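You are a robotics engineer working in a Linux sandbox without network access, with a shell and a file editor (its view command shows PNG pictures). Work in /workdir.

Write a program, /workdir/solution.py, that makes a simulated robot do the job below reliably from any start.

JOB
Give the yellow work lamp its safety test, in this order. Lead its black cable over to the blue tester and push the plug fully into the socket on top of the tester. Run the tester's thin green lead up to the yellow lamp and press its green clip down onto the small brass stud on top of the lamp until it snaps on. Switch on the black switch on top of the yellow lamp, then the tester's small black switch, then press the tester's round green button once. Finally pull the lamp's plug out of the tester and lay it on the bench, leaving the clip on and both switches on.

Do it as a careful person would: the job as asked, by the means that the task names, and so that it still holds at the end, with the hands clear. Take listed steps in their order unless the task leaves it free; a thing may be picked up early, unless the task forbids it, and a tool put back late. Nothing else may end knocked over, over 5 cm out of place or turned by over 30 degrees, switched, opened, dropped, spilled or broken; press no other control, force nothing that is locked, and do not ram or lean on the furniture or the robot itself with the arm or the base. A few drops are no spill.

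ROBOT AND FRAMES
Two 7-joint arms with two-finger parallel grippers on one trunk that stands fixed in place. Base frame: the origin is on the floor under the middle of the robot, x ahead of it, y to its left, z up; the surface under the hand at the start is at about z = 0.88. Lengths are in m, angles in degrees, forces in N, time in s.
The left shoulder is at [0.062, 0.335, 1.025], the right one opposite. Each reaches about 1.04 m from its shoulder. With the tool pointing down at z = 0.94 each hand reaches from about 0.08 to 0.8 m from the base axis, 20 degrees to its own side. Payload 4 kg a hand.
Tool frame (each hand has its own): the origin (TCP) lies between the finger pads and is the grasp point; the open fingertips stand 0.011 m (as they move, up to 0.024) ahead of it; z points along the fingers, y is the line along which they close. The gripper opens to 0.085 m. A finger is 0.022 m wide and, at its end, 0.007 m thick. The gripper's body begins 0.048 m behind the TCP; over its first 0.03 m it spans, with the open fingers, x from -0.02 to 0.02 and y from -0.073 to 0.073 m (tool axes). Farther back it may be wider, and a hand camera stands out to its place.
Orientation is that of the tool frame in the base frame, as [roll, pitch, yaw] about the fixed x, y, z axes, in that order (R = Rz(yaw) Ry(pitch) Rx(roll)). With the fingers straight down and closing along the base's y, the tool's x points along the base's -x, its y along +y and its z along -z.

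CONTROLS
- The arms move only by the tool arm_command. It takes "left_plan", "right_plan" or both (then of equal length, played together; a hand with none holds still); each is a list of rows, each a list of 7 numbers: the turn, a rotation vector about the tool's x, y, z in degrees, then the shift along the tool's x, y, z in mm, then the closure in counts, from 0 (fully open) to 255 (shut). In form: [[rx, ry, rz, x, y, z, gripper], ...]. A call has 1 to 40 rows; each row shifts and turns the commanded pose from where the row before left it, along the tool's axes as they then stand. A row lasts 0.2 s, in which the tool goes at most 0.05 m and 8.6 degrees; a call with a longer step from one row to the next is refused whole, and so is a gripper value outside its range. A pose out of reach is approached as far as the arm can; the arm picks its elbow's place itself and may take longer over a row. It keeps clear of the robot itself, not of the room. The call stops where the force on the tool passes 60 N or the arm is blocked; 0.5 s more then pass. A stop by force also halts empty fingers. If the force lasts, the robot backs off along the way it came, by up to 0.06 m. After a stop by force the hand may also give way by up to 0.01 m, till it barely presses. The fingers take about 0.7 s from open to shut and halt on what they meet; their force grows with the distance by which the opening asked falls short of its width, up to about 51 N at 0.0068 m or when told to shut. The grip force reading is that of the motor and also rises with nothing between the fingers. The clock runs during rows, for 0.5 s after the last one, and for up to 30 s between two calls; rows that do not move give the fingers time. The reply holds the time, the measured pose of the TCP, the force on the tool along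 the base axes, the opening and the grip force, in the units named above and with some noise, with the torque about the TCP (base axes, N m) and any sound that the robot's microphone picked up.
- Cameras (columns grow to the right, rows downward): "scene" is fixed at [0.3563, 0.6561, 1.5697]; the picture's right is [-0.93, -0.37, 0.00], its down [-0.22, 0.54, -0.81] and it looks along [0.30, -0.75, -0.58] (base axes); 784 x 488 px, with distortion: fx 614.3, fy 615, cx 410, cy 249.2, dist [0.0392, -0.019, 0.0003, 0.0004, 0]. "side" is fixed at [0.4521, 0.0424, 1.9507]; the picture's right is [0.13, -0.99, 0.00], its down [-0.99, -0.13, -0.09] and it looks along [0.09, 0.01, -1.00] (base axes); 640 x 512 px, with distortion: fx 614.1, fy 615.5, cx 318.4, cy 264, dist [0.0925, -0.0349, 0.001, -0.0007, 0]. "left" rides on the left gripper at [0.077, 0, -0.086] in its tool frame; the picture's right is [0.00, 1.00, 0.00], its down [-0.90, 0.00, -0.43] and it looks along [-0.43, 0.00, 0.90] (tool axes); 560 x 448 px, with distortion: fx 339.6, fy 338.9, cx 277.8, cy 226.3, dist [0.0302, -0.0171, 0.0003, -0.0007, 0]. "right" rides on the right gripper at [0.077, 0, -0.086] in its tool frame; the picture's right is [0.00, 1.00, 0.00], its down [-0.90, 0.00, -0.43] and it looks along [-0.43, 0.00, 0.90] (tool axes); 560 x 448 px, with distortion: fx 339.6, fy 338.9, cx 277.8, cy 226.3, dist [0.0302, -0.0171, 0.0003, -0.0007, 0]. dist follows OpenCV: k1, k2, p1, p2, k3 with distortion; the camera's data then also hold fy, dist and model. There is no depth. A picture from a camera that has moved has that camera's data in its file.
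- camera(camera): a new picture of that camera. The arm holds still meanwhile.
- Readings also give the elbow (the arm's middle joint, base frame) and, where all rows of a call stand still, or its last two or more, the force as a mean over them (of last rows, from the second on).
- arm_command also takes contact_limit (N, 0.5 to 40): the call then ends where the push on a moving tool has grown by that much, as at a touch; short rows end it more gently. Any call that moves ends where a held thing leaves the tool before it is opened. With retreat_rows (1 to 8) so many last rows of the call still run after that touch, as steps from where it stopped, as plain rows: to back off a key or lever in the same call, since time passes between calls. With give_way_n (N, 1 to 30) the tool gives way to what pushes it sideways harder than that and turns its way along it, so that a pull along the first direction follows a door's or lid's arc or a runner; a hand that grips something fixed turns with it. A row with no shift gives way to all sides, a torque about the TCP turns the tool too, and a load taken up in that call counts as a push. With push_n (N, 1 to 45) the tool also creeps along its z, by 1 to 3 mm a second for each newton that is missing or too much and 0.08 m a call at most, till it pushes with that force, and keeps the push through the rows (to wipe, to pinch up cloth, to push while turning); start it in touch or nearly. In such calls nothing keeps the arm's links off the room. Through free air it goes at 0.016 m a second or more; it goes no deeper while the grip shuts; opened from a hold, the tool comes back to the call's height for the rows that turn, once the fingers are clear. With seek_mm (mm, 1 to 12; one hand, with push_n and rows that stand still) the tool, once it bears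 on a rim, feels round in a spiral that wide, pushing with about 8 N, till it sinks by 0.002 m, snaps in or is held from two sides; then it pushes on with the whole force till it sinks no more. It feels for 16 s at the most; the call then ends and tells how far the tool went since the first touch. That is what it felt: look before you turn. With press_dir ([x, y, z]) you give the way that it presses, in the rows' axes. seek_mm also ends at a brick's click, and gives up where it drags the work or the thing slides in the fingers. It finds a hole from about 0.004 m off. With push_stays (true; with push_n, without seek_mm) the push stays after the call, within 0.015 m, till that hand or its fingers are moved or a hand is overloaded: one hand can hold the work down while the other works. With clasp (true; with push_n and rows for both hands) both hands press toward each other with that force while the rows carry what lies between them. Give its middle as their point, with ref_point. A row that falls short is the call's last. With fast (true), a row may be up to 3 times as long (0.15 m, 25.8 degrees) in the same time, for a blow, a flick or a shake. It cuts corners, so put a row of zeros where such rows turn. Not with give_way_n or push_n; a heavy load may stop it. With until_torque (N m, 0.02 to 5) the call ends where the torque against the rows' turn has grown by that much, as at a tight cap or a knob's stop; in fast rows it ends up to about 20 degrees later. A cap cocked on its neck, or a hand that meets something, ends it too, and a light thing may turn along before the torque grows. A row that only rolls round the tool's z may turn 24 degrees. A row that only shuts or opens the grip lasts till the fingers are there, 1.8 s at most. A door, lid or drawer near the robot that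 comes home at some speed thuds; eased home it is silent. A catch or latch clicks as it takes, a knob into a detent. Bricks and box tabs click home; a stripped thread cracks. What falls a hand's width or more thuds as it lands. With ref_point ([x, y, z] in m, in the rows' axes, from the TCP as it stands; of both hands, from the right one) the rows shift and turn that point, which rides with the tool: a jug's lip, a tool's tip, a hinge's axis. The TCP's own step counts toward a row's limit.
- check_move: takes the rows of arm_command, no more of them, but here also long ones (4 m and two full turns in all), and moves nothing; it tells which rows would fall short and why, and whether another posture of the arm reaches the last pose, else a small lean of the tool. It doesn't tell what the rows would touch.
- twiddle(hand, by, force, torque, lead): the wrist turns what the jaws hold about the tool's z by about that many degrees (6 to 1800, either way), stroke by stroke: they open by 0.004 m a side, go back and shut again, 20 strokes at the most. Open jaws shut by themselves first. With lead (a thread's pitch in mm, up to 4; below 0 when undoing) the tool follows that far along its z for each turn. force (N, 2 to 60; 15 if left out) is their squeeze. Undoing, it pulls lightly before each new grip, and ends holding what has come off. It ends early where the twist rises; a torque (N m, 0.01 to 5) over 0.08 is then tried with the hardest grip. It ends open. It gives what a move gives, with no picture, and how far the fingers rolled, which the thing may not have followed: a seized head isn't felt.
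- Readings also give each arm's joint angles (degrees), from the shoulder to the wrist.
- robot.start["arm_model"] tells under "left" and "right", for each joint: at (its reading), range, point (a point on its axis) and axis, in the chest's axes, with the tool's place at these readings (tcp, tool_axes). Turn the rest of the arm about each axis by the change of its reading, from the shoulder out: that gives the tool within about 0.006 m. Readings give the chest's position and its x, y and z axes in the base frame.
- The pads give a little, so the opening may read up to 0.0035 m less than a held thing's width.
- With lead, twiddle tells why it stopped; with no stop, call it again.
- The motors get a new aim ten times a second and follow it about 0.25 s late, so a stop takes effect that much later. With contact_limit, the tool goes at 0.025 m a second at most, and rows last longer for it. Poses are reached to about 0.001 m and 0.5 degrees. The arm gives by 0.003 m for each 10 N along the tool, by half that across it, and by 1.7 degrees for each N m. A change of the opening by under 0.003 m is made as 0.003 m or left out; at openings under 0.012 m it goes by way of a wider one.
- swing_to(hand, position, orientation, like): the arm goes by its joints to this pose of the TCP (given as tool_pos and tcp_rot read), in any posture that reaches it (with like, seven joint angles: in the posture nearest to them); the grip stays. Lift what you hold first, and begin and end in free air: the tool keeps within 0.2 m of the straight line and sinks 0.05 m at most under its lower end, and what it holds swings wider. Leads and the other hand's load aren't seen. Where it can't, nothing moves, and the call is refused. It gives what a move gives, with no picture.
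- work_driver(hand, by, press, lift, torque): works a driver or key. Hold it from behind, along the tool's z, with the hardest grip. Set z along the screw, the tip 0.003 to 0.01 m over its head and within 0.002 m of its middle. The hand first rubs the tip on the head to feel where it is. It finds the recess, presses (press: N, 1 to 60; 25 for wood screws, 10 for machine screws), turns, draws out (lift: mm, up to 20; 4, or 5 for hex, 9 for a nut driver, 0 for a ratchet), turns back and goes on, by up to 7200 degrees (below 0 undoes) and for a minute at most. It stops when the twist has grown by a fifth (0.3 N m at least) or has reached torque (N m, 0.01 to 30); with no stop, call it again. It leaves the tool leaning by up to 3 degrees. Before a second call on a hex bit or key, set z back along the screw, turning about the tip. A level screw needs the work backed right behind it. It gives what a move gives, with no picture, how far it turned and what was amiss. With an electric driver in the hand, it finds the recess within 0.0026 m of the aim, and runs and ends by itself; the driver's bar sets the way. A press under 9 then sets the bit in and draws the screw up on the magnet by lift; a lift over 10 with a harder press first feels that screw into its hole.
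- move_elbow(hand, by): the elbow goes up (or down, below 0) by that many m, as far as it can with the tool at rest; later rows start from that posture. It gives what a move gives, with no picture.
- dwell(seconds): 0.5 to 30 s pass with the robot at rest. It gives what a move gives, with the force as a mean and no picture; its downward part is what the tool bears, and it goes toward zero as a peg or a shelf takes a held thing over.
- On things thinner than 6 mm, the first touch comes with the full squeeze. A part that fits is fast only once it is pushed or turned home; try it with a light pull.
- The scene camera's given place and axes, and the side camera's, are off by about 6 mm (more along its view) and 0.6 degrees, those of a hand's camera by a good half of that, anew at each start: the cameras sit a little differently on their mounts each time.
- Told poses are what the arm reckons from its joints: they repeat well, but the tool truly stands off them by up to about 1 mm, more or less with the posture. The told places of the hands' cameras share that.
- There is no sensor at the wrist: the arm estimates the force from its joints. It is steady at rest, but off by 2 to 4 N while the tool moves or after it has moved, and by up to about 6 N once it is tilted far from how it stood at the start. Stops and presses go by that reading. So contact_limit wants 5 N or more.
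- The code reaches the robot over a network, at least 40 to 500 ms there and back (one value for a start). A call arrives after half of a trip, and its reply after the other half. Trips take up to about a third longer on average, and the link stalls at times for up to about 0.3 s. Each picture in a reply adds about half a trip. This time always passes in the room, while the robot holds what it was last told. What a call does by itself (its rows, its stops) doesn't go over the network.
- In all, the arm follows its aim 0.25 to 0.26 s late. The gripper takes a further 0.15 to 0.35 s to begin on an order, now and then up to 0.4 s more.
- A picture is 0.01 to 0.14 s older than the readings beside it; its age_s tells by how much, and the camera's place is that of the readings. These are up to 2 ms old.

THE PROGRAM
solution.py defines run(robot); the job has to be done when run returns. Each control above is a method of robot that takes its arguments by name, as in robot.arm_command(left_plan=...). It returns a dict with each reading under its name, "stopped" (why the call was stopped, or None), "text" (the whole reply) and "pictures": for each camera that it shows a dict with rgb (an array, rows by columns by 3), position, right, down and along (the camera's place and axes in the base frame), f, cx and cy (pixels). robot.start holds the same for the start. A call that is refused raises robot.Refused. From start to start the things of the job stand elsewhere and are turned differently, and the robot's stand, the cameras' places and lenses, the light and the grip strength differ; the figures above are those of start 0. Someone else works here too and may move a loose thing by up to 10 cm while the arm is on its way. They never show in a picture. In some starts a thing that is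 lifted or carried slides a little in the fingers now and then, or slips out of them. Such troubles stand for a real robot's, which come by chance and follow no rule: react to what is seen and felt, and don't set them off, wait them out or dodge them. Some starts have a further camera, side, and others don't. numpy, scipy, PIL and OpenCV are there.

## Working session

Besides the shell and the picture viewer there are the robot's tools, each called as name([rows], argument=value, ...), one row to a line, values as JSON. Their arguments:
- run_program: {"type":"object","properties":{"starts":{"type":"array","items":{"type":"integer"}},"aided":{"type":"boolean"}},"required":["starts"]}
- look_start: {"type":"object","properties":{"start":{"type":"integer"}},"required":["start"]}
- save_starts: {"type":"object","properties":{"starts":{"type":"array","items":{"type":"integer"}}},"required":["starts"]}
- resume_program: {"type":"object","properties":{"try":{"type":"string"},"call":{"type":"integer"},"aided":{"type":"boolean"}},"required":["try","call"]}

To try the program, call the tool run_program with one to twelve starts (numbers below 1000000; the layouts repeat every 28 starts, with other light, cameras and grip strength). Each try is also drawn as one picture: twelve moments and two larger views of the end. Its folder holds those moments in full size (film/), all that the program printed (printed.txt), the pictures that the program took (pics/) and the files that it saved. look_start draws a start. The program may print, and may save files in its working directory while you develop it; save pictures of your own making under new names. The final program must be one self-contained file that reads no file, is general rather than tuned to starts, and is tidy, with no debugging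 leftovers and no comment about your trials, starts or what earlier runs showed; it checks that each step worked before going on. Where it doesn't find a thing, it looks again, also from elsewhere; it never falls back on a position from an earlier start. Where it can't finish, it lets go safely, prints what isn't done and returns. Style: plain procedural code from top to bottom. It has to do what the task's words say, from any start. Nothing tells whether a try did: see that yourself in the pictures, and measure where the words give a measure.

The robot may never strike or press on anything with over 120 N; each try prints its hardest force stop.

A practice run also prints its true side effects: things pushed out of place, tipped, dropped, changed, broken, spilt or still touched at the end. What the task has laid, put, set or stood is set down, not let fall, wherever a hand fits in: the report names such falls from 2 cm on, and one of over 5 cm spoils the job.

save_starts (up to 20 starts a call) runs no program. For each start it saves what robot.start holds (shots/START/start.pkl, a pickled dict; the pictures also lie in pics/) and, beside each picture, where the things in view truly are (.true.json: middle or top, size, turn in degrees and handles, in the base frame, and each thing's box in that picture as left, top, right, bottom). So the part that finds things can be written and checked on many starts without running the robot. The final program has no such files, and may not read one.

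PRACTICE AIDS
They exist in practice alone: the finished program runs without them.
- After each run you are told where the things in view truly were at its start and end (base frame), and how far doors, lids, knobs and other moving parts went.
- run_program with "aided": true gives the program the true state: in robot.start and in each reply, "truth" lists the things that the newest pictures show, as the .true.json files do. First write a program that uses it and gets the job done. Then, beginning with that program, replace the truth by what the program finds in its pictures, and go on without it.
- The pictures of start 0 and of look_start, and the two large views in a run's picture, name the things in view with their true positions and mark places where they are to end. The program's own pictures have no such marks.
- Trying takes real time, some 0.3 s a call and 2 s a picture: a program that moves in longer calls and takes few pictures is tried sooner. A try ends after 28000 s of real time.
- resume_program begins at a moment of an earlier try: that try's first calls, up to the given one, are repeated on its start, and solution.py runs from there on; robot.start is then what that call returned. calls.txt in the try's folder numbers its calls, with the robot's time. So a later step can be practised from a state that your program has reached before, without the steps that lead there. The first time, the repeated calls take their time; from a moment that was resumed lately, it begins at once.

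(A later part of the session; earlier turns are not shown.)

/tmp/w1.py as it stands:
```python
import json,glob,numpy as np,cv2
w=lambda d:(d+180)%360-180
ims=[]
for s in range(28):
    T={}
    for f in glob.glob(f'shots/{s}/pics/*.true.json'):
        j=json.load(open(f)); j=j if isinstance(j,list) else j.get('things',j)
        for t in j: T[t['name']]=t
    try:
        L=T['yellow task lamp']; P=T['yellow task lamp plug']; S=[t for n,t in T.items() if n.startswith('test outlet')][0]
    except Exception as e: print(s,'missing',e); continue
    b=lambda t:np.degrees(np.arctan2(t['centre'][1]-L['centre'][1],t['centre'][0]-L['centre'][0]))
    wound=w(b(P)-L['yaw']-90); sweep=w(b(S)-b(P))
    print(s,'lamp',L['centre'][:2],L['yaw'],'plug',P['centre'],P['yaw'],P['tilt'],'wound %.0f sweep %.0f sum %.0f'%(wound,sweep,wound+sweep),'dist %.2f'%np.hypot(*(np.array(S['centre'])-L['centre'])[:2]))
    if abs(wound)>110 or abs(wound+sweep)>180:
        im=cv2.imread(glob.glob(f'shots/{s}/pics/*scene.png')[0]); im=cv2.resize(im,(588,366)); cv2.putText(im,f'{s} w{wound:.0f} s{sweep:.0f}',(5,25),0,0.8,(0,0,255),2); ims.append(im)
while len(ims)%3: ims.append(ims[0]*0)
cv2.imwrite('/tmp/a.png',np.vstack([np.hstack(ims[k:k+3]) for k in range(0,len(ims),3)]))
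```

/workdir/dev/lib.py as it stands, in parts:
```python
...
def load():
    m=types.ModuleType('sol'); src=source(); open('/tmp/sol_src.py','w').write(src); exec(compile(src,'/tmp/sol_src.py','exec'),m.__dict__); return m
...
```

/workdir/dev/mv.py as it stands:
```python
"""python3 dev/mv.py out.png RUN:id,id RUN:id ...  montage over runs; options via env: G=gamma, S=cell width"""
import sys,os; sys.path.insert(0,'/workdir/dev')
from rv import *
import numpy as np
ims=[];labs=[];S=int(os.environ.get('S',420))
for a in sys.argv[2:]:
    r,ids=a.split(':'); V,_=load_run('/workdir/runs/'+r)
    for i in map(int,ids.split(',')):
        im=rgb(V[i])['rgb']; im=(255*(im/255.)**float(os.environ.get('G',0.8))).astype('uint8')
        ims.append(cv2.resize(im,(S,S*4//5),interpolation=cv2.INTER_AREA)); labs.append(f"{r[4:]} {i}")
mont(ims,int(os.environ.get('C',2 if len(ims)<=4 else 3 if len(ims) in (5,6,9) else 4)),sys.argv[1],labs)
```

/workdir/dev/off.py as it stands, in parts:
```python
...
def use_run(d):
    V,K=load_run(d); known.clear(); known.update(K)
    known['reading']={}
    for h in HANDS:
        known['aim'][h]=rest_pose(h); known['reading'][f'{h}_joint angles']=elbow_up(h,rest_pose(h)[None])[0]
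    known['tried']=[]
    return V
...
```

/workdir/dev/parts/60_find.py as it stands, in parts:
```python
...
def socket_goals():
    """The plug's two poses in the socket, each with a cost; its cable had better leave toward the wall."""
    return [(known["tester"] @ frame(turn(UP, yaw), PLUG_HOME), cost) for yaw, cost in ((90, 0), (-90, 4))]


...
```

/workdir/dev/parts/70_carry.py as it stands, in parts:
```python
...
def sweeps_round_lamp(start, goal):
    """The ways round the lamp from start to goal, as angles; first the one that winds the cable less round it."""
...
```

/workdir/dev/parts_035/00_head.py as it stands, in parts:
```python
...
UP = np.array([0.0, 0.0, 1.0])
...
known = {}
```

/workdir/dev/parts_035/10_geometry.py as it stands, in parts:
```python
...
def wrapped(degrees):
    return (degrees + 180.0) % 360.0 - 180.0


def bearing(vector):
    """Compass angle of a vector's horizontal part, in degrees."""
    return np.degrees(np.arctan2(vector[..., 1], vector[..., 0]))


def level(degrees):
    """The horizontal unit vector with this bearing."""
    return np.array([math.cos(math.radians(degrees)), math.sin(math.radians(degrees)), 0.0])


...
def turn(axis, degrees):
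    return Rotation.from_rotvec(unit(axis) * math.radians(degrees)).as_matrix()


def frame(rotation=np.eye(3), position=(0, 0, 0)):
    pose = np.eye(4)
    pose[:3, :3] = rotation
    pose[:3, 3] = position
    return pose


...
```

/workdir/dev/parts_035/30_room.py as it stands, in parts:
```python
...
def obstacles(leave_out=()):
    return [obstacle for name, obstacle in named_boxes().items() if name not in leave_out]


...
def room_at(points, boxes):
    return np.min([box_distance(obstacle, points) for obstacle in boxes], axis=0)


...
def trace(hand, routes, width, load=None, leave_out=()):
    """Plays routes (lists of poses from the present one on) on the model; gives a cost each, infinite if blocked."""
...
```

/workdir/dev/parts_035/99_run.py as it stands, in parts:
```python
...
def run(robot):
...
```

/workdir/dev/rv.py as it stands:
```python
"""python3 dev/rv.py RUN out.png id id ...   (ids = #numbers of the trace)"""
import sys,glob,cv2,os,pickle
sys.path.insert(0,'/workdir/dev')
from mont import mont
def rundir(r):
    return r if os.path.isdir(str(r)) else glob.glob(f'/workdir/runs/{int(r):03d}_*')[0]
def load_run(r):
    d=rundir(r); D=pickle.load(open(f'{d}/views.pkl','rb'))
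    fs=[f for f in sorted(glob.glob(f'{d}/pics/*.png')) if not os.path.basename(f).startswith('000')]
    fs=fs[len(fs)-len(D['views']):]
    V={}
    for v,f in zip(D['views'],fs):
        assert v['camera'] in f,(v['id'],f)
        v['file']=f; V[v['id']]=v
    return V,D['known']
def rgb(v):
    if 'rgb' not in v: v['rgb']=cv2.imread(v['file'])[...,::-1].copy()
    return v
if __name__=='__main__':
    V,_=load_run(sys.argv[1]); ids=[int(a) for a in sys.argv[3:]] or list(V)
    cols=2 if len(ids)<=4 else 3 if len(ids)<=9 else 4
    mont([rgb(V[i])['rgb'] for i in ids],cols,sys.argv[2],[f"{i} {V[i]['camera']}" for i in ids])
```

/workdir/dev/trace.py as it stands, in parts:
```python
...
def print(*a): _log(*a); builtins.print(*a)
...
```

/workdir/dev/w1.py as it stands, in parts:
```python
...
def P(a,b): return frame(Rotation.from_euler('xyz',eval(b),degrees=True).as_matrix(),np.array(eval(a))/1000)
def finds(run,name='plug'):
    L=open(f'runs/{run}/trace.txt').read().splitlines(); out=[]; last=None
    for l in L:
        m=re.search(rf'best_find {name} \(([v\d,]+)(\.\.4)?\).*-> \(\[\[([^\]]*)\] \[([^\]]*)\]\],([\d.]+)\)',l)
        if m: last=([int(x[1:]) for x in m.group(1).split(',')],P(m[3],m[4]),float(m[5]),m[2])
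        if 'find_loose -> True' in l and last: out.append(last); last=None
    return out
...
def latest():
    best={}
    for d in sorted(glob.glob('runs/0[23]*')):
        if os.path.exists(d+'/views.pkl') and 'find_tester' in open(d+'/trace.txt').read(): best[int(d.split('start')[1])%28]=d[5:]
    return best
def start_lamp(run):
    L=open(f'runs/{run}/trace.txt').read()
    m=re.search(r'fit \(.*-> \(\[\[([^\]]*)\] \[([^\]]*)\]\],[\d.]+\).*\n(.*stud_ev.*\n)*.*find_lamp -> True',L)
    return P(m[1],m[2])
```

```bash
cd /workdir; W=200 dev/sec.sh 035_start131 "insert_plug left" 40 | grep -v " fit " | head -36; grep -n "pic" runs/035_start131/trace.txt | head -30 | cut -c1-60; cat dev/off.py; cat dev/parts/40_motion.py
```

```text
 64.3 insert_plug left
 64.3 best_goal left plug (([[550.4,-194.4,989] [-0,0,90.2]],0),([[550.4,-194.4,989] [0,-0,-89.8]],4)) -> [[550.4,-194.4,989] [-0,0,90.2]]
 66.2 #31 arm_c L 6 [776.6,245.8,977.4] [-179.2,-21.7,-17.2] F [0.5,-0.3,-1.2] w 0.0361 
 66.2 lead_round_lamp left [[550.4,-194.4,989] [-0,0,90.2]]
 69.1 #32 arm_c L 10 [613,161.5,984.3] [-179.2,-21.7,-17.1] F [0.7,-0.5,-0.6] w 0.0361 
 69.1 lead_round_lamp -> None
 69.1 bring_in_low left [[550.4,-194.4,989] [-0,0,90.2]]
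 72.9 #33 arm_c L 14 [542.4,-83.4,1013.9] [-179.9,-29.8,0.2] F [0.2,1.4,-0.7] w 0.0361 
 74.2 #35 pic left
 74.2 check_hold left plug (v35)
 74.2 check_hold -> False
 79.8 #36 arm_c L 13 {'contact_limit': 15} [544.8,-191.2,1026.8] [-179.4,-29.8,0.2] F [2.1,4.8,-0.9] w 0.0361 
 79.8 bring_in_low -> True
 83.6 #37 arm_c R 13 [552.3,-317.7,1145.3] [-179.7,-50.1,89.7] F [-2.7,-0.1,-0.7] w 0.0851 
 83.6 #38 pic right
 83.6 #39 pic left
 83.6 check_hold left plug (v39,v38)
 83.6 check_hold -> False
 85.2 #40 arm_c L 2 [543.2,-193.6,1025.7] [-179.8,-29.8,0.1] F [0.6,1.4,0.4] w 0.0361 
 86.2 #41 arm_c L 2 [542.3,-193.6,1026.9] [179.8,-30.3,0.4] F [1.5,2.5,1.4] w 0.0361 
 87.2 #42 arm_c L 2 [542.8,-194.3,1026.2] [-179.9,-30.1,0.1] F [1.2,1.3,0] w 0.0361 
 87.2 push_plug_home left
 89.6 #43 arm_c L 14 {'contact_limit': 8} [545,-195.1,1016.4] [179.9,-30.4,0] F [3.2,0,0.4] w 0.0361 ['STOP 9 (left hand): the force on the tool changed ']
 97.0 #44 arm_c L 7 {'push_n': 15,'seek_mm': 6} [544.4,-194.1,1015.2] [178.2,-31.5,0.8] F [0.7,-1.2,0.1] w 0.0361 ['the left tool went since the first touch: [-0.0006,0.0009,','STOP 7 (left hand): it 
 99.0 #45 arm_c L 7 {'push_n': 25} [543.5,-193.7,1012] [177.7,-32.3,1.1] F [-7.1,5.2,22.7] w 0.0361 
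 101.1 #46 arm_c L 7 {'push_n': 45} [542.8,-193.7,1009.3] [177.6,-33.5,1.1] F [-12.1,9.2,42.4] w 0.0361 
 103.6 #47 arm_c L 7 [542,-193.9,1008] [177.5,-34.1,1.2] F [-2.5,0.9,0.3] w 0.0361 ['STOP 7 (left hand): the arm was blocked; the comma']
 105.3 #48 arm_c L 5 {'push_n': 2} [542.1,-193.8,1008.1] [177.4,-34,1.2] F [-4.3,2,1.7] w 0.0361 
 106.9 #49 arm_c L 1 [542.1,-193.8,1008.3] [177.4,-34.1,1.2] F [-0.1,-0.1,-0.1] w 0.0521 
 108.8 #50 arm_c L 6 [517.9,-192.5,1060] [177.3,-33.6,1.2] F [-0.9,-0.1,2.1] w 0.0521 
 108.8 push_plug_home -> True
 108.8 insert_plug -> True cpu 1.4
 108.8 #51 pic left
 108.8 #52 pic right
 108.8 press_on_plug
5:  18.3    #4 pic scene
6:  18.3    #5 pic side
8:  21.9    #7 pic left
9:  21.9    #8 pic right
11:  25.4    #10 pic left
12:  25.4    #11 pic right
14:  27.8    #13 pic left
15:  27.8    #14 pic right
17:  30.1    #16 pic left
18:  30.1    #17 pic right
39:  42.5    #21 pic left
43:  48.4    #24 pic left
57:  56.2      #26 pic left
78:  74.2      #35 pic left
87:  83.6    #38 pic right
88:  83.6    #39 pic left
107: 108.8  #51 pic left
108: 108.8  #52 pic right
123: 131.0  #62 pic left
124: 131.0  #63 pic right
137: 146.3  #72 pic left
138: 146.3  #73 pic right
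152: 157.3        #79 pic right
167: 169.5      #87 pic right
171: 175.9      #90 pic right
196: 200.0        #97 pic right
210: 212.5    #104 pic right
229: 229.7      #112 pic right
234: 233.7      #115 pic right
243: 246.7      #117 pic right
import sys,os,pickle; sys.path.insert(0,'/workdir/dev')
import numpy as np
from rv import load_run, rgb
src=''.join(open('/workdir/dev/parts/'+f).read() for f in sorted(os.listdir('/workdir/dev/parts')) if f.endswith('.py')); exec(src)
def use_run(d):
    V,K=load_run(d); known.clear(); known.update(K)
    known['reading']={}
    for h in HANDS:
        known['aim'][h]=rest_pose(h); known['reading'][f'{h}_joint angles']=elbow_up(h,rest_pose(h)[None])[0]
    known['tried']=[]
    return V
def short(x): return f"[{np.round(x[:3, 3] * 1000, 1).tolist()} {np.round(Rotation.from_matrix(x[:3, :3]).as_euler('xyz', degrees=True), 1).tolist()}]"
def why(hand,pose,width,leave=()):
    q=elbow_up(hand,pose[None]); tool,p,_=arm_chain(hand,q); c,r=arm_balls(tool,p,width)
    best=min(((box_distance(b,c)[0]-r).min(),n,int((box_distance(b,c)[0]-r).argmin())) for n,b in named_boxes().items() if n not in leave)
    return f"wrist {np.linalg.norm(pose[:3,3]-WRIST_TO_TCP*pose[:3,2]-shoulder(hand)):.3f} q {np.round(q[0]).astype(int).tolist()} room {best[0]:.3f} {best[1]} ball {best[2]}"
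def overlay(vs,name,poses,out,size=70,z=4):
    rows=[]
    for v in vs:
        c=np.clip(project(v,poses[0][:3,3]).astype(int),0,np.array(v['rgb'].shape[1::-1])-1); ims=[]
        for im in (v['rgb'],np.repeat((np.clip(tone(v,SHAPES[name][0]),0,1)*255).astype(np.uint8)[...,None],3,2)):
            im=cv2.copyMakeBorder(im,size,size,size,size,0)[c[1]:c[1]+2*size,c[0]:c[0]+2*size]; im=cv2.resize(im,None,fx=z,fy=z,interpolation=cv2.INTER_CUBIC)
            for p,col in zip(poses,((255,0,0),(0,255,0),(0,128,255))):
                pts,_=outline(v,SHAPES[name][1],p,3.0)
                for q in project(v,placed(p,pts)): cv2.circle(im,tuple(((q-c+size+0.5)*z).astype(int)),2,col,-1)
            ims.append(im)
        rows.append(np.vstack(ims))
    cv2.imwrite(out,np.hstack(rows)[...,::-1])


# ---------------------------------------------------------------- moving the arms

def other_hand(hand):
    return HANDS[hand == "left"]


def shoulder(hand):
    return np.array(known["model"][hand]["point"][1]) + known["chest"]


def joints(hand):
    return np.array(known["reading"][f"{hand}_joint angles"], float)


def measured(hand):
    reading = known["reading"]
    rotation = Rotation.from_euler("xyz", reading[f"{hand}_tcp_rot"], degrees=True).as_matrix()
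    return frame(rotation, reading[f"{hand}_tool_pos"])


def aim(hand):
    """The pose that the hand was last told to take."""
    return known["aim"][hand]


def force(hand):
    return np.array(known["reading"][f"{hand}_wrist_force"], float)


def opening(hand):
    return known["reading"][f"{hand}_width"]


def call(control, **arguments):
    """Uses one of the robot's controls and keeps the readings and the sounds of its reply."""
    reply = getattr(known["robot"], control)(**arguments)
    known["sounds"] += [line for line in reply["text"].splitlines() if line.startswith("heard")]
    if control != "camera":
        known["reading"] = reply
    return reply


def listen():
    known["sounds"] = []


def heard(sound):
    """Whether there was such a sound since listening began."""
    return any(sound in line for line in known["sounds"])


def plan_of(hand, rows):
    return {f"{hand}_plan": [[float(value) for value in row] + [known["closure"][hand]] for row in rows]}


def send(hand, rows, **options):
    """Plays rows on one hand; tells whether they ran to their end."""
    for first in range(0, len(rows), 40):
        call("arm_command", **plan_of(hand, rows[first:first + 40]), **options)
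        if known["reading"]["stopped"] or "push_n" in options:
            known["aim"][hand] = measured(hand)
            return not known["reading"]["stopped"]
    return True


def rows_along(start, poses, pace):
    rows = []
    for goal in poses:
        shift = goal[:3, 3] - start[:3, 3]
        spin = Rotation.from_matrix(start[:3, :3].T @ goal[:3, :3]).as_rotvec(degrees=True)
        count = int(max(np.linalg.norm(shift) / pace, np.linalg.norm(spin) / min(8.0, 300 * pace))) + 1
        for pose in between(start, goal, np.arange(count) / count):
            rows.append(np.r_[spin / count, 1000 * pose[:3, :3].T @ shift / count])
        start = goal
    return rows


def move(hand, *poses, pace=0.035, **options):
    """Straight moves through these poses, at pace metres a row; tells whether nothing stopped them."""
    rows = rows_along(aim(hand), poses, pace)
    known["aim"][hand] = poses[-1]
    return send(hand, rows + [np.zeros(6)], **options)


def move_both(goals):
    """Straight moves of both hands at once, well above the bench."""
    rows = {hand: rows_along(aim(hand), [goals[hand]], 0.04) for hand in HANDS}
    count = max(map(len, rows.values())) + 1
    plans = [plan_of(hand, rows[hand] + [np.zeros(6)] * (count - len(rows[hand]))) for hand in HANDS]
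    call("arm_command", **plans[0], **plans[1])
    known["aim"] = {hand: measured(hand) if known["reading"]["stopped"] else goals[hand] for hand in HANDS}


def off_aim(hand):
    return distance_between(aim(hand), measured(hand)) > 0.003 or turn_between(aim(hand), measured(hand)) > 1.5


def forget_strain(hand):
    """In free air: lets the arm catch up with its aim, or else makes the aim agree with the arm."""
    if off_aim(hand):
        send(hand, [np.zeros(6)] * 3)
    if off_aim(hand):
        known["aim"][hand] = measured(hand)


def settle_at(hand, goal, pace=0.015):
    """Moves to a pose in free air and takes out what the arm misses it by."""
    move(hand, goal, pace=pace)
    for _ in range(2):
        if distance_between(goal, measured(hand)) < 0.0009 and turn_between(goal, measured(hand)) < 0.9:
            break
        move(hand, between(aim(hand), aim(hand) @ inverse(measured(hand)) @ goal, [0.75])[0])


def want_fingers(hand, width):
    """Sets the opening that the next rows ask for."""
    known["closure"][hand] = int(np.clip(round(255 * (1 - width / OPEN)), 0, 255))


def set_fingers(hand, width):
    want_fingers(hand, width)
    send(hand, [np.zeros(6)])


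def press(hand, push, rows=7, **options):
    """Pushes straight down with this force."""
    down = -aim(hand)[2, :3]
    send(hand, [np.zeros(6)] * rows, push_n=push, press_dir=down.tolist(), **options)


def press_till_snap(hand, pushes):
    """Presses harder and harder till something snaps in, then eases off; tells whether it did."""
    for push in pushes:
        if not heard("snap"):
            press(hand, push)
    if not heard("snap") and force(hand)[2] > 38:
        send(hand, [np.r_[0, 0, 0, -aim(hand)[2, :3]]] * 5 + [np.zeros(6)] * 2)
    press(hand, 2, rows=5)
    return heard("snap")


def raise_elbow(hand):
    ideal = arm_chain(hand, elbow_up(hand, aim(hand)[None]))[1][0, 3]
    elbow = np.array(known["reading"][f"{hand}_elbow"])
    if np.linalg.norm(ideal - elbow) > 0.06 and ideal[2] - elbow[2] > 0.005:
        try:
            call("move_elbow", hand=hand, by=float(ideal[2] - elbow[2]))
        except known["robot"].Refused:
            return


def travel(hand, goal, load=None, leave_out=(), pace=0.04, extra_cost=None):
    """Takes the hand to a pose by a way that is clear of everything known; tells whether it got there."""
    forget_strain(hand)
    width = max(opening(hand), OPEN * (1 - known["closure"][hand] / 255))
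    for count, spread in ((40, 0.7), (200, 1.3), (400, 1.8)):
        routes = detours(hand, goal, count, spread)
        cost = trace(hand, routes, width, load, leave_out)
        if extra_cost:
            cost = cost + [extra_cost(route) for route in routes]
        if np.isfinite(cost.min()):
            if not move(hand, *routes[np.argmin(cost)], pace=pace):
                return False
            raise_elbow(hand)
            forget_strain(hand)
            if 0.003 < distance_between(goal, aim(hand)) < 0.03:
                move(hand, goal, pace=0.01)
            return distance_between(goal, measured(hand)) < 0.008
    return False


def mirrored(hand, position, heading, tilt):
    """A pose of the left hand, or its mirror image for the right one."""
    side = 1 if hand == "left" else -1
    return tool_pose(np.array(position) * [1, side, 1], side * heading, tilt)


def rest_pose(hand):
    return mirrored(hand, (0.42, 0.36, 1.27), 0, 35)


def swing(hand, goal, angles):
    """Takes the hand to a pose by its joints, in the posture nearest to these angles, if the arm can."""
    orientation = Rotation.from_matrix(goal[:3, :3]).as_euler("xyz", degrees=True).tolist()
    try:
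        call("swing_to", hand=hand, position=goal[:3, 3].tolist(), orientation=orientation, like=angles.tolist())
    except known["robot"].Refused:
        return
    known["aim"][hand] = measured(hand) if known["reading"]["stopped"] else goal


def swing_to_rest(hand):
    """Swings a hand that is well above the bench to its rest, in the posture with the elbow up."""
    swing(hand, rest_pose(hand), elbow_up(hand, rest_pose(hand)[None])[0])
    forget_strain(hand)


def swing_elbow_in(hand):
    """Swings the elbow inward with the tool at rest; that shares an upward pull out among the shoulder's joints."""
    goal, angles = aim(hand), joints(hand)[None]
    upright = elbow_up(hand, goal[None])[0]
    for _ in range(6):
        for _ in range(4):
            free = np.linalg.svd(jacobian(*arm_chain(hand, angles))[0])[2][-1]
            angles = step_joints(hand, angles + 6 * np.sign(free[0]) * free, goal[None], 2)
        if joints(hand)[0] - upright[0] > 41 or clearance(hand, angles, opening(hand))[0] < 0.005:
            break
        swing(hand, goal, angles[0])
    forget_strain(hand)


def park(hand):
    """Takes an empty hand back to its rest."""
    goal = rest_pose(hand)
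    if (distance_between(aim(hand), goal) > 0.01 or turn_between(aim(hand), goal) > 3) and not travel(hand, goal):
        return False
    if np.abs(joints(hand) - elbow_up(hand, goal[None])[0]).max() > 20:
        swing_to_rest(hand)
    return True
```

```bash
cd /workdir; S=460 C=3 python3 dev/mv.py /tmp/a.png 035_start131:4,24,35,38,39,52 028_start47:34,35,45
```

```text
(no output)
```

View /tmp/a.png

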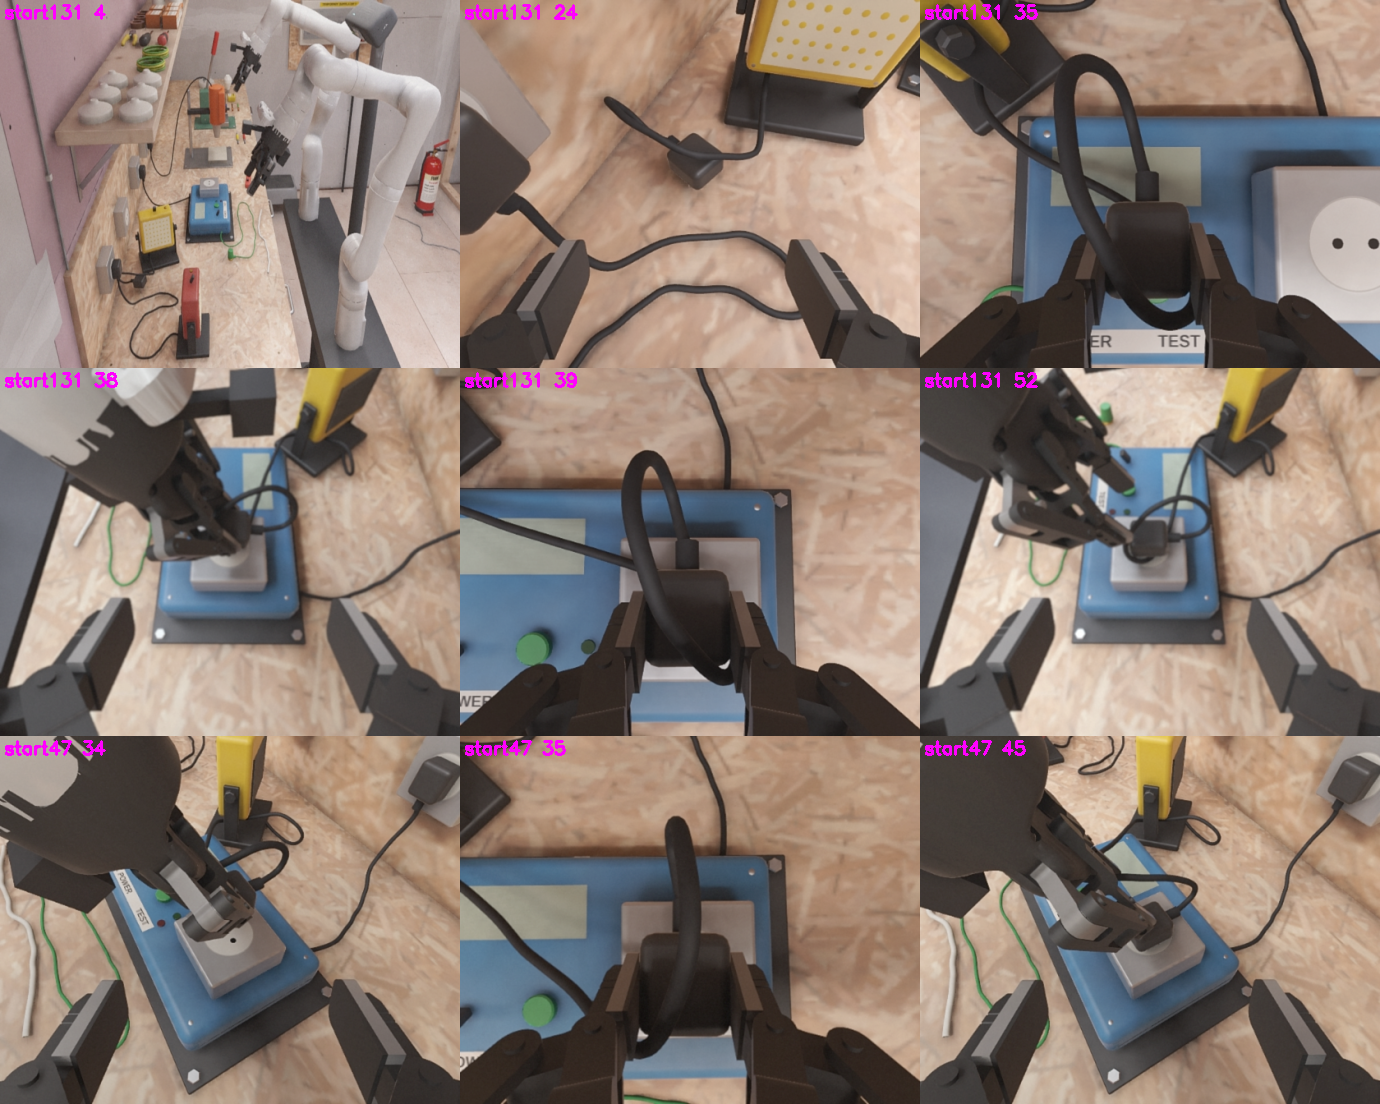

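```bash
cd /workdir; python3 - <<'E'
import re
s=open('dev/w1.py').read()
s=s[:s.index('def start_lamp')]+'''def start_lamp(run):
    L=open(f'runs/{run}/trace.txt').read()
    m=re.search(r'fit \\(.*-> \\(\\[\\[([^\\]]*)\\] \\[([^\\]]*)\\]\\],[\\d.]+\\).*\\n(.*stud_ev.*\\n)*.*find_lamp -> True',L)
    pose=P(m[1],m[2]); k=int(run.split('start')[1])%28
    import json
    t=[x for f in glob.glob(f'shots/{k}/pics/*.true.json') for x in things(json.load(open(f))) if 'yellow' in json.dumps(x)[:80]]
    yaw=t[0]['turn'] if t else None
    if yaw is not None and abs(wrapped(bearing(pose[:3,0])-yaw))>90: pose=pose@frame(turn(UP,180))
    return pose
def things(j): return j if isinstance(j,list) else j.get('things',j)
'''
open('/tmp/w1_new.py','w').write(s)
E
ls shots | tr '\n' ' '; ls shots/19/pics; head -c 900 shots/19/pics/*side*.true.json
```

```text
0 1 10 11 12 13 14 15 16 17 18 19 2 20 21 22 23 24 25 26 27 28 29 3 30 31 32 33 34 35 36 37 38 39 4 5 6 7 8 9 000_left.json
000_left.png
000_left.true.json
000_right.json
000_right.png
000_right.true.json
000_scene.json
000_scene.png
000_scene.true.json
000_side.json
000_side.png
000_side.true.json
{"time_s": 0.0, "things": [{"name": "yellow task lamp plug", "centre": [0.792, 0.241, 0.902], "size": [0.036, 0.04, 0.045], "yaw": 73.0, "tilt": 8, "foot_top_z": [0.877, 0.927], "box": [289, 88, 319, 117]}, {"name": "test outlet on top of the appliance tester", "centre": [0.55, -0.195, 0.958], "size": [0.084, 0.084, 0.035], "yaw": 90.0, "tilt": 0, "foot_top_z": [0.94, 0.975], "box": [391, 314, 470, 394]}, {"name": "yellow task lamp", "centre": [0.746, 0.103, 0.967], "size": [0.154, 0.1, 0.174], "yaw": -162.0, "tilt": 0, "foot_top_z": [0.88, 1.054], "box": [309, 90, 387, 214]}, {"name": "yellow task lamp switch", "centre": [0.744, 0.108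, 1.06], "handles": [[0.744, 0.111, 1.065]], "moves": "turns", "axis": [0.95, 0.31, 0.0], "pivot": [0.746, 0.103, 1.051], "now": -0.0, "shut_open": [0.0, 60.0], "box": [345, 113, 355, 127]}, {"name": "appliance tester power switch", "centre": [0.515, -0.035
```

```bash
cd /workdir; python3 - <<'E'
s=open('dev/w1.py').read()
s=s[:s.index('def start_lamp')]+'''def start_lamp(run):
    L=open(f'runs/{run}/trace.txt').read()
    m=re.search(r'fit \\(.*-> \\(\\[\\[([^\\]]*)\\] \\[([^\\]]*)\\]\\],[\\d.]+\\).*\\n(.*stud_ev.*\\n)*.*find_lamp -> True',L)
    pose=P(m[1],m[2]); k=int(run.split('start')[1])%28
    import json
    t=[x for f in glob.glob(f'shots/{k}/pics/*.true.json') for x in json.load(open(f))['things'] if x['name']=='yellow task lamp']
    if t and abs(wrapped(bearing(pose[:3,0])-t[0]['yaw']))>90: pose=pose@frame(turn(UP,180))
    return pose
'''
open('dev/w1.py','w').write(s)
E
cat > dev/w5.py <<'E'
"""sweeps round the lamp by layout, and the halfway step that was taken"""
from w1 import *
B=latest()
for L in sorted(B):
    run=B[L]; V=use_run('runs/'+run); F=finds(run)
    if not F: continue
    ids,pose,score,_=F[0]; known['lamp']=lamp=start_lamp(run); goal=socket_goals()[0][0]
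    sw=sweeps_round_lamp(pose,goal); first=bearing((pose-lamp)[:3,3])
    T=open(f'runs/{run}/trace.txt').read(); m=re.search(r'lead_round_lamp \w+ \[\[.*\n((?:.*\n)*?).*lead_round_lamp ->',T)
    took=re.findall(r'arm_c . +\d+ +\[([^\]]*)\]',m[1]) if m else None
    out=f"L{L} {run} lamp {lamp[:2,3].round(2)} y{bearing(lamp[:3,0]):.0f} plug {pose[:2,3].round(2)} wound {wrapped(first-bearing(lamp[:3,1])):.0f}"
    for s in sw:
        h=lamp[:3,3]+0.11*level(first+s/2)+0.11*UP
        out+=f" | {s:.0f} at {h[:2].round(2)} room {room_at(h,obstacles(('bench',))):.3f}"
    print(out,took)
E
cd dev && cd .. && python3 dev/w5.py; cat dev/parts/30_room.py
```

```text
L0 032_start84 lamp [0.61 0.25] y11 plug [0.87 0.07] wound -135 | -57 at [0.66 0.15] room 0.080 []
L1 032_start85 lamp [0.54 0.4 ] y104 plug [0.93 0.04] wound 122 | -37 at [0.6 0.3] room 0.029 []
L2 032_start86 lamp [0.55 0.25] y-26 plug [0.74 0.13] wound -97 | -57 at [0.6  0.16] room 0.047 []
L3 035_start115 lamp [0.6  0.28] y106 plug [0.68 0.06] wound 97 | -28 at [0.61 0.17] room 0.029 []
L4 032_start88 lamp [0.61 0.17] y-174 plug [0.75 0.05] wound 43 | -61 at [0.65 0.06] room 0.053 []
L5 035_start117 lamp [0.43 0.33] y-138 plug [ 0.79 -0.05] wound 1 | -32 at [0.48 0.23] room 0.081 []
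L6 035_start118 lamp [0.49 0.36] y-163 plug [0.9  0.16] wound 47 | -49 at [0.56 0.27] room 0.075 []
L7 035_start119 lamp [0.55 0.27] y169 plug [0.82 0.16] wound 79 | -68 at [0.61 0.18] room 0.055 []
L8 035_start120 lamp [0.54 0.28] y72 plug [0.88 0.13] wound 174 | -53 at [0.61 0.2 ] room 0.067 []
L9 035_start121 lamp [0.5  0.35] y1 plug [0.71 0.06] wound -145 | -21 at [0.55 0.25] room 0.074 []
L10 035_start122 lamp [0.55 0.21] y13 plug [ 0.79 -0.19] wound -163 | -25 at [0.59 0.1 ] room 0.084 []
L11 035_start123 lamp [0.88 0.08] y83 plug [ 0.92 -0.08] wound 109 | -48 at [ 0.86 -0.03] room 0.030 []
L12 031_start68 lamp [0.63 0.28] y110 plug [0.79 0.19] wound 129 | -69 at [0.67 0.18] room 0.030 []
L13 031_start69 lamp [0.61 0.13] y87 plug [ 0.71 -0.01] wound 128 | -46 at [0.63 0.02] room 0.029 []
L14 032_start98 lamp [0.69 0.15] y108 plug [ 0.8  -0.05] wound 98 | -33 at [0.71 0.05] room 0.029 []
L15 035_start127 lamp [0.72 0.07] y167 plug [0.8  0.19] wound 159 | -167 at [0.82 0.02] room 0.029 | 193 at [0.62 0.13] room 0.029 ['563.5, 110.0, 985.9']
L16 035_start128 lamp [0.87 0.07] y110 plug [0.75 0.11] wound -35 | 66 at [0.76 0.04] room 0.067 []
L17 031_start73 lamp [0.55 0.23] y-172 plug [0.8  0.09] wound 51 | -60 at [0.61 0.14] room 0.076 []
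L18 031_start74 lamp [0.55 0.28] y-0 plug [ 0.91 -0.04] wound -132 | -36 at [0.61 0.18] room 0.069 []
L19 035_start131 lamp [0.75 0.1 ] y-162 plug [0.79 0.24] wound 144 | -195 at [0.85 0.06] room 0.002 | 165 at [0.65 0.15] room 0.053 ['613.0, 161.5, 984.3']
L20 035_start132 lamp [0.77 0.01] y-55 plug [0.74 0.13] wound 68 | 126 at [0.66 0.03] room 0.051 | -234 at [ 0.87 -0.02] room 0.012 ['604.6, 74.6, 987.7']
L21 032_start77 lamp [0.41 0.34] y10 plug [ 0.81 -0.07] wound -145 | -30 at [0.46 0.24] room 0.077 []
L22 032_start78 lamp [0.85 0.2 ] y-6 plug [ 0.83 -0.13] wound -176 | -30 at [0.81 0.09] room 0.082 []
L23 032_start79 lamp [0.48 0.39] y109 plug [ 0.78 -0.1 ] wound 103 | -20 at [0.52 0.29] room 0.030 []
L24 032_start80 lamp [0.66 0.24] y126 plug [ 0.88 -0.05] wound 91 | -44 at [0.69 0.13] room 0.033 []
L25 032_start81 lamp [0.53 0.26] y91 plug [ 0.9  -0.09] wound 136 | -33 at [0.58 0.16] room 0.041 []
L26 032_start82 lamp [0.53 0.17] y-177 plug [0.73 0.13] wound 77 | -77 at [0.6  0.08] room 0.060 []
L27 032_start83 lamp [0.5  0.22] y168 plug [0.87 0.07] wound 80 | -55 at [0.57 0.14] room 0.048 []


# ---------------------------------------------------------------- what the arms must keep off

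def named_boxes():
    """Boxes round the furniture and round the things found so far, with some room to spare."""
    boxes = {"bench": box(frame(), (0.24, -2, 0.7), (1.2, 0.7, BENCH_Z)),
             "trunk": box(frame(), (-0.2, -0.42, 0.7), (0.17, 0.42, 0.9))}
    if "tester" in known:
        for name, (low, high) in FIXTURES.items():
            boxes[name] = box(known["tester"], low, high)
    for name in ("lamp", "other lamp"):
        if name in known:
            spare = 0.0 if name == "lamp" else 0.012
            for part, (low, high) in LAMP_PARTS.items():
                boxes[f"{name} {part}"] = box(known[name], np.array(low) - spare, np.array(high) + spare)
    if "clip" in known:
        boxes["clip"] = box(known["clip"], (-0.01, -0.01, -0.017), (0.01, 0.01, 0.017))
    if "plug" in known:
        boxes["plug"] = box(known["plug"], -PLUG_HALF - 0.002, PLUG_HALF + 0.002)
    return boxes


def obstacles(leave_out=()):
    return [obstacle for name, obstacle in named_boxes().items() if name not in leave_out]


def boxes_of(*words):
    return [obstacle for name, obstacle in named_boxes().items() if name.endswith(words)]


def room_at(points, boxes):
    return np.min([box_distance(obstacle, points) for obstacle in boxes], axis=0)


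def clearance(hand, angles, width, load=None, leave_out=()):
    """Least room between the arm and anything else for a stack of postures; negative past a joint's limit."""
    tool, points, _ = arm_chain(hand, angles)
    centres, radii = arm_balls(tool, points, width, load)
    room = (room_at(centres, obstacles(leave_out)) - radii).min(axis=1)
    if "other arm" not in leave_out:
        other = other_hand(hand)
        other_tool, other_points, _ = arm_chain(other, joints(other)[None])
        other_centres, other_radii = arm_balls(other_tool, other_points, OPEN)
        big = other_radii > 0.012
        gaps = cdist(centres.reshape(-1, 3), other_centres[0, big]) - other_radii[big]
        room = np.minimum(room, (gaps.min(axis=1).reshape(len(angles), -1) - radii).min(axis=1) - 0.025)
    limits = np.array(known["model"][hand]["range"]) + [3, -3]
    limits[3, 0] = 16.0
    outside = ((angles < limits[:, 0]) | (angles > limits[:, 1])).any(axis=1)
    return np.where(outside, -1.0, room)


def awkwardness(hand, poses, width, load=None, leave_out=()):
    """A cost for each of these tool poses with the elbow up; infinite where it is blocked or out of reach."""
    cost = np.full(len(poses), np.inf)
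    wrist = poses[:, :3, 3] - WRIST_TO_TCP * poses[:, :3, 2]
    near = np.flatnonzero((np.linalg.norm(wrist - shoulder(hand), axis=1) < 0.725) & (poses[:, 2, 2] < 0.3))
    if len(near):
        angles = elbow_up(hand, poses[near])
        room = clearance(hand, angles, width, load, leave_out)
        fine = np.abs(pose_error(arm_chain(hand, angles)[0], poses[near])).max(axis=1) < 0.001
        fine &= (np.abs(angles[:, 5]) > 12) & (room > 0.001)
        strains = [1 - room / 0.025, 1.5 - angles[:, 3] / 35, angles[:, 3] / 15 - 7.3, np.abs(angles[:, 4]) / 50 - 0.7,
                   np.minimum(1.8 - angles[:, 5] / 22, 1.9), np.abs(angles[:, 6]) / 50 - 2]
        cost[near[fine]] = (np.maximum(strains, 0) ** 2).sum(axis=0)[fine]
    return cost


def effort(hand, poses):
    """A cost for the leverage that an upright push or pull at these tool poses has on shoulder and wrist."""
    reach = np.linalg.norm(poses[:, :2, 3] - shoulder(hand)[:2], axis=1)
    return (reach / 0.6) ** 4 + 4 * (1 - poses[:, 2, 2] ** 2) ** 2


def trace(hand, routes, width, load=None, leave_out=()):
    """Plays routes (lists of poses from the present one on) on the model; gives a cost each, infinite if blocked."""
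    routes = np.asarray(routes)
    angles = np.tile(joints(hand), (len(routes), 1))
    first = arm_chain(hand, angles[:1])[0][0]
    least = min(0.001, clearance(hand, angles[:1], width, load, leave_out)[0] - 0.001)
    cost, alive, behind = np.zeros(len(routes)), np.arange(len(routes)), np.tile(first, (len(routes), 1, 1))
    for leg in range(routes.shape[1]):
        error = pose_error(behind, routes[:, leg])
        length = np.linalg.norm(error[:, :3], axis=1) + 0.15 * np.linalg.norm(error[:, 3:], axis=1)
        steps = int(length[alive].max() / 0.02) + 1
        for goal in between(behind, routes[:, leg], np.arange(1, steps + 1) / steps):
            moved = step_joints(hand, angles[alive], goal[alive], 3)
            room = clearance(hand, moved, width, load, leave_out)
            tool, points, _ = arm_chain(hand, moved)
            fine = np.abs(pose_error(tool, goal[alive])).max(axis=1) < 0.002
            swing = np.abs(moved - angles[alive]).max(axis=1)
            cramped = np.clip(1 - room / 0.04, 0, 1) ** 2 + np.clip(1 - moved[:, 3] / 30, 0, 1)
            cramped += np.clip(1 - np.abs(moved[:, 5]) / 25, 0, 1) + (elbow_aside(points) / 0.25) ** 2
            cost[alive] += length[alive] / steps * (1 + 6 * cramped) + 0.002 * swing
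            angles[alive] = moved
            alive = alive[fine & (room > least) & (swing < 25)]
            if not len(alive):
                return np.full(len(routes), np.inf)
        behind = routes[:, leg]
    return np.where(np.isin(np.arange(len(routes)), alive), cost, np.inf)


def detours(hand, goal, count, spread):
    """Routes to goal over two poses on the way, scattered round the straight way and round the joints' way."""
    start, random = aim(hand), known["random"]
    shares = np.array([[1 / 3], [2 / 3]])
    by_joints = arm_chain(hand, joints(hand) * (1 - shares) + elbow_up(hand, goal[None]) * shares)[0]
    ways = [np.array(between(start, goal, shares[:, 0])), by_joints]
    routes = [[*way, goal] for way in ways]
    for index in range(count):
        size = spread * random.uniform(0.15, 1)
        common = random.normal(0, 0.08, 3) + [-0.03, 0, 0.08]
        vias = []
        for via, end in zip(ways[index % 2], (start, goal)):
            near_end = via[:3, 3] + random.uniform(0, 1) * (end[:3, 3] - via[:3, 3])
            spin = Rotation.from_rotvec(size * random.normal(0, 0.25, 3)).as_matrix()
            vias.append(frame(spin @ via[:3, :3], near_end + size * (common + random.normal(0, 0.04, 3))))
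        routes.append([*vias, goal])
    return np.array(routes)
```

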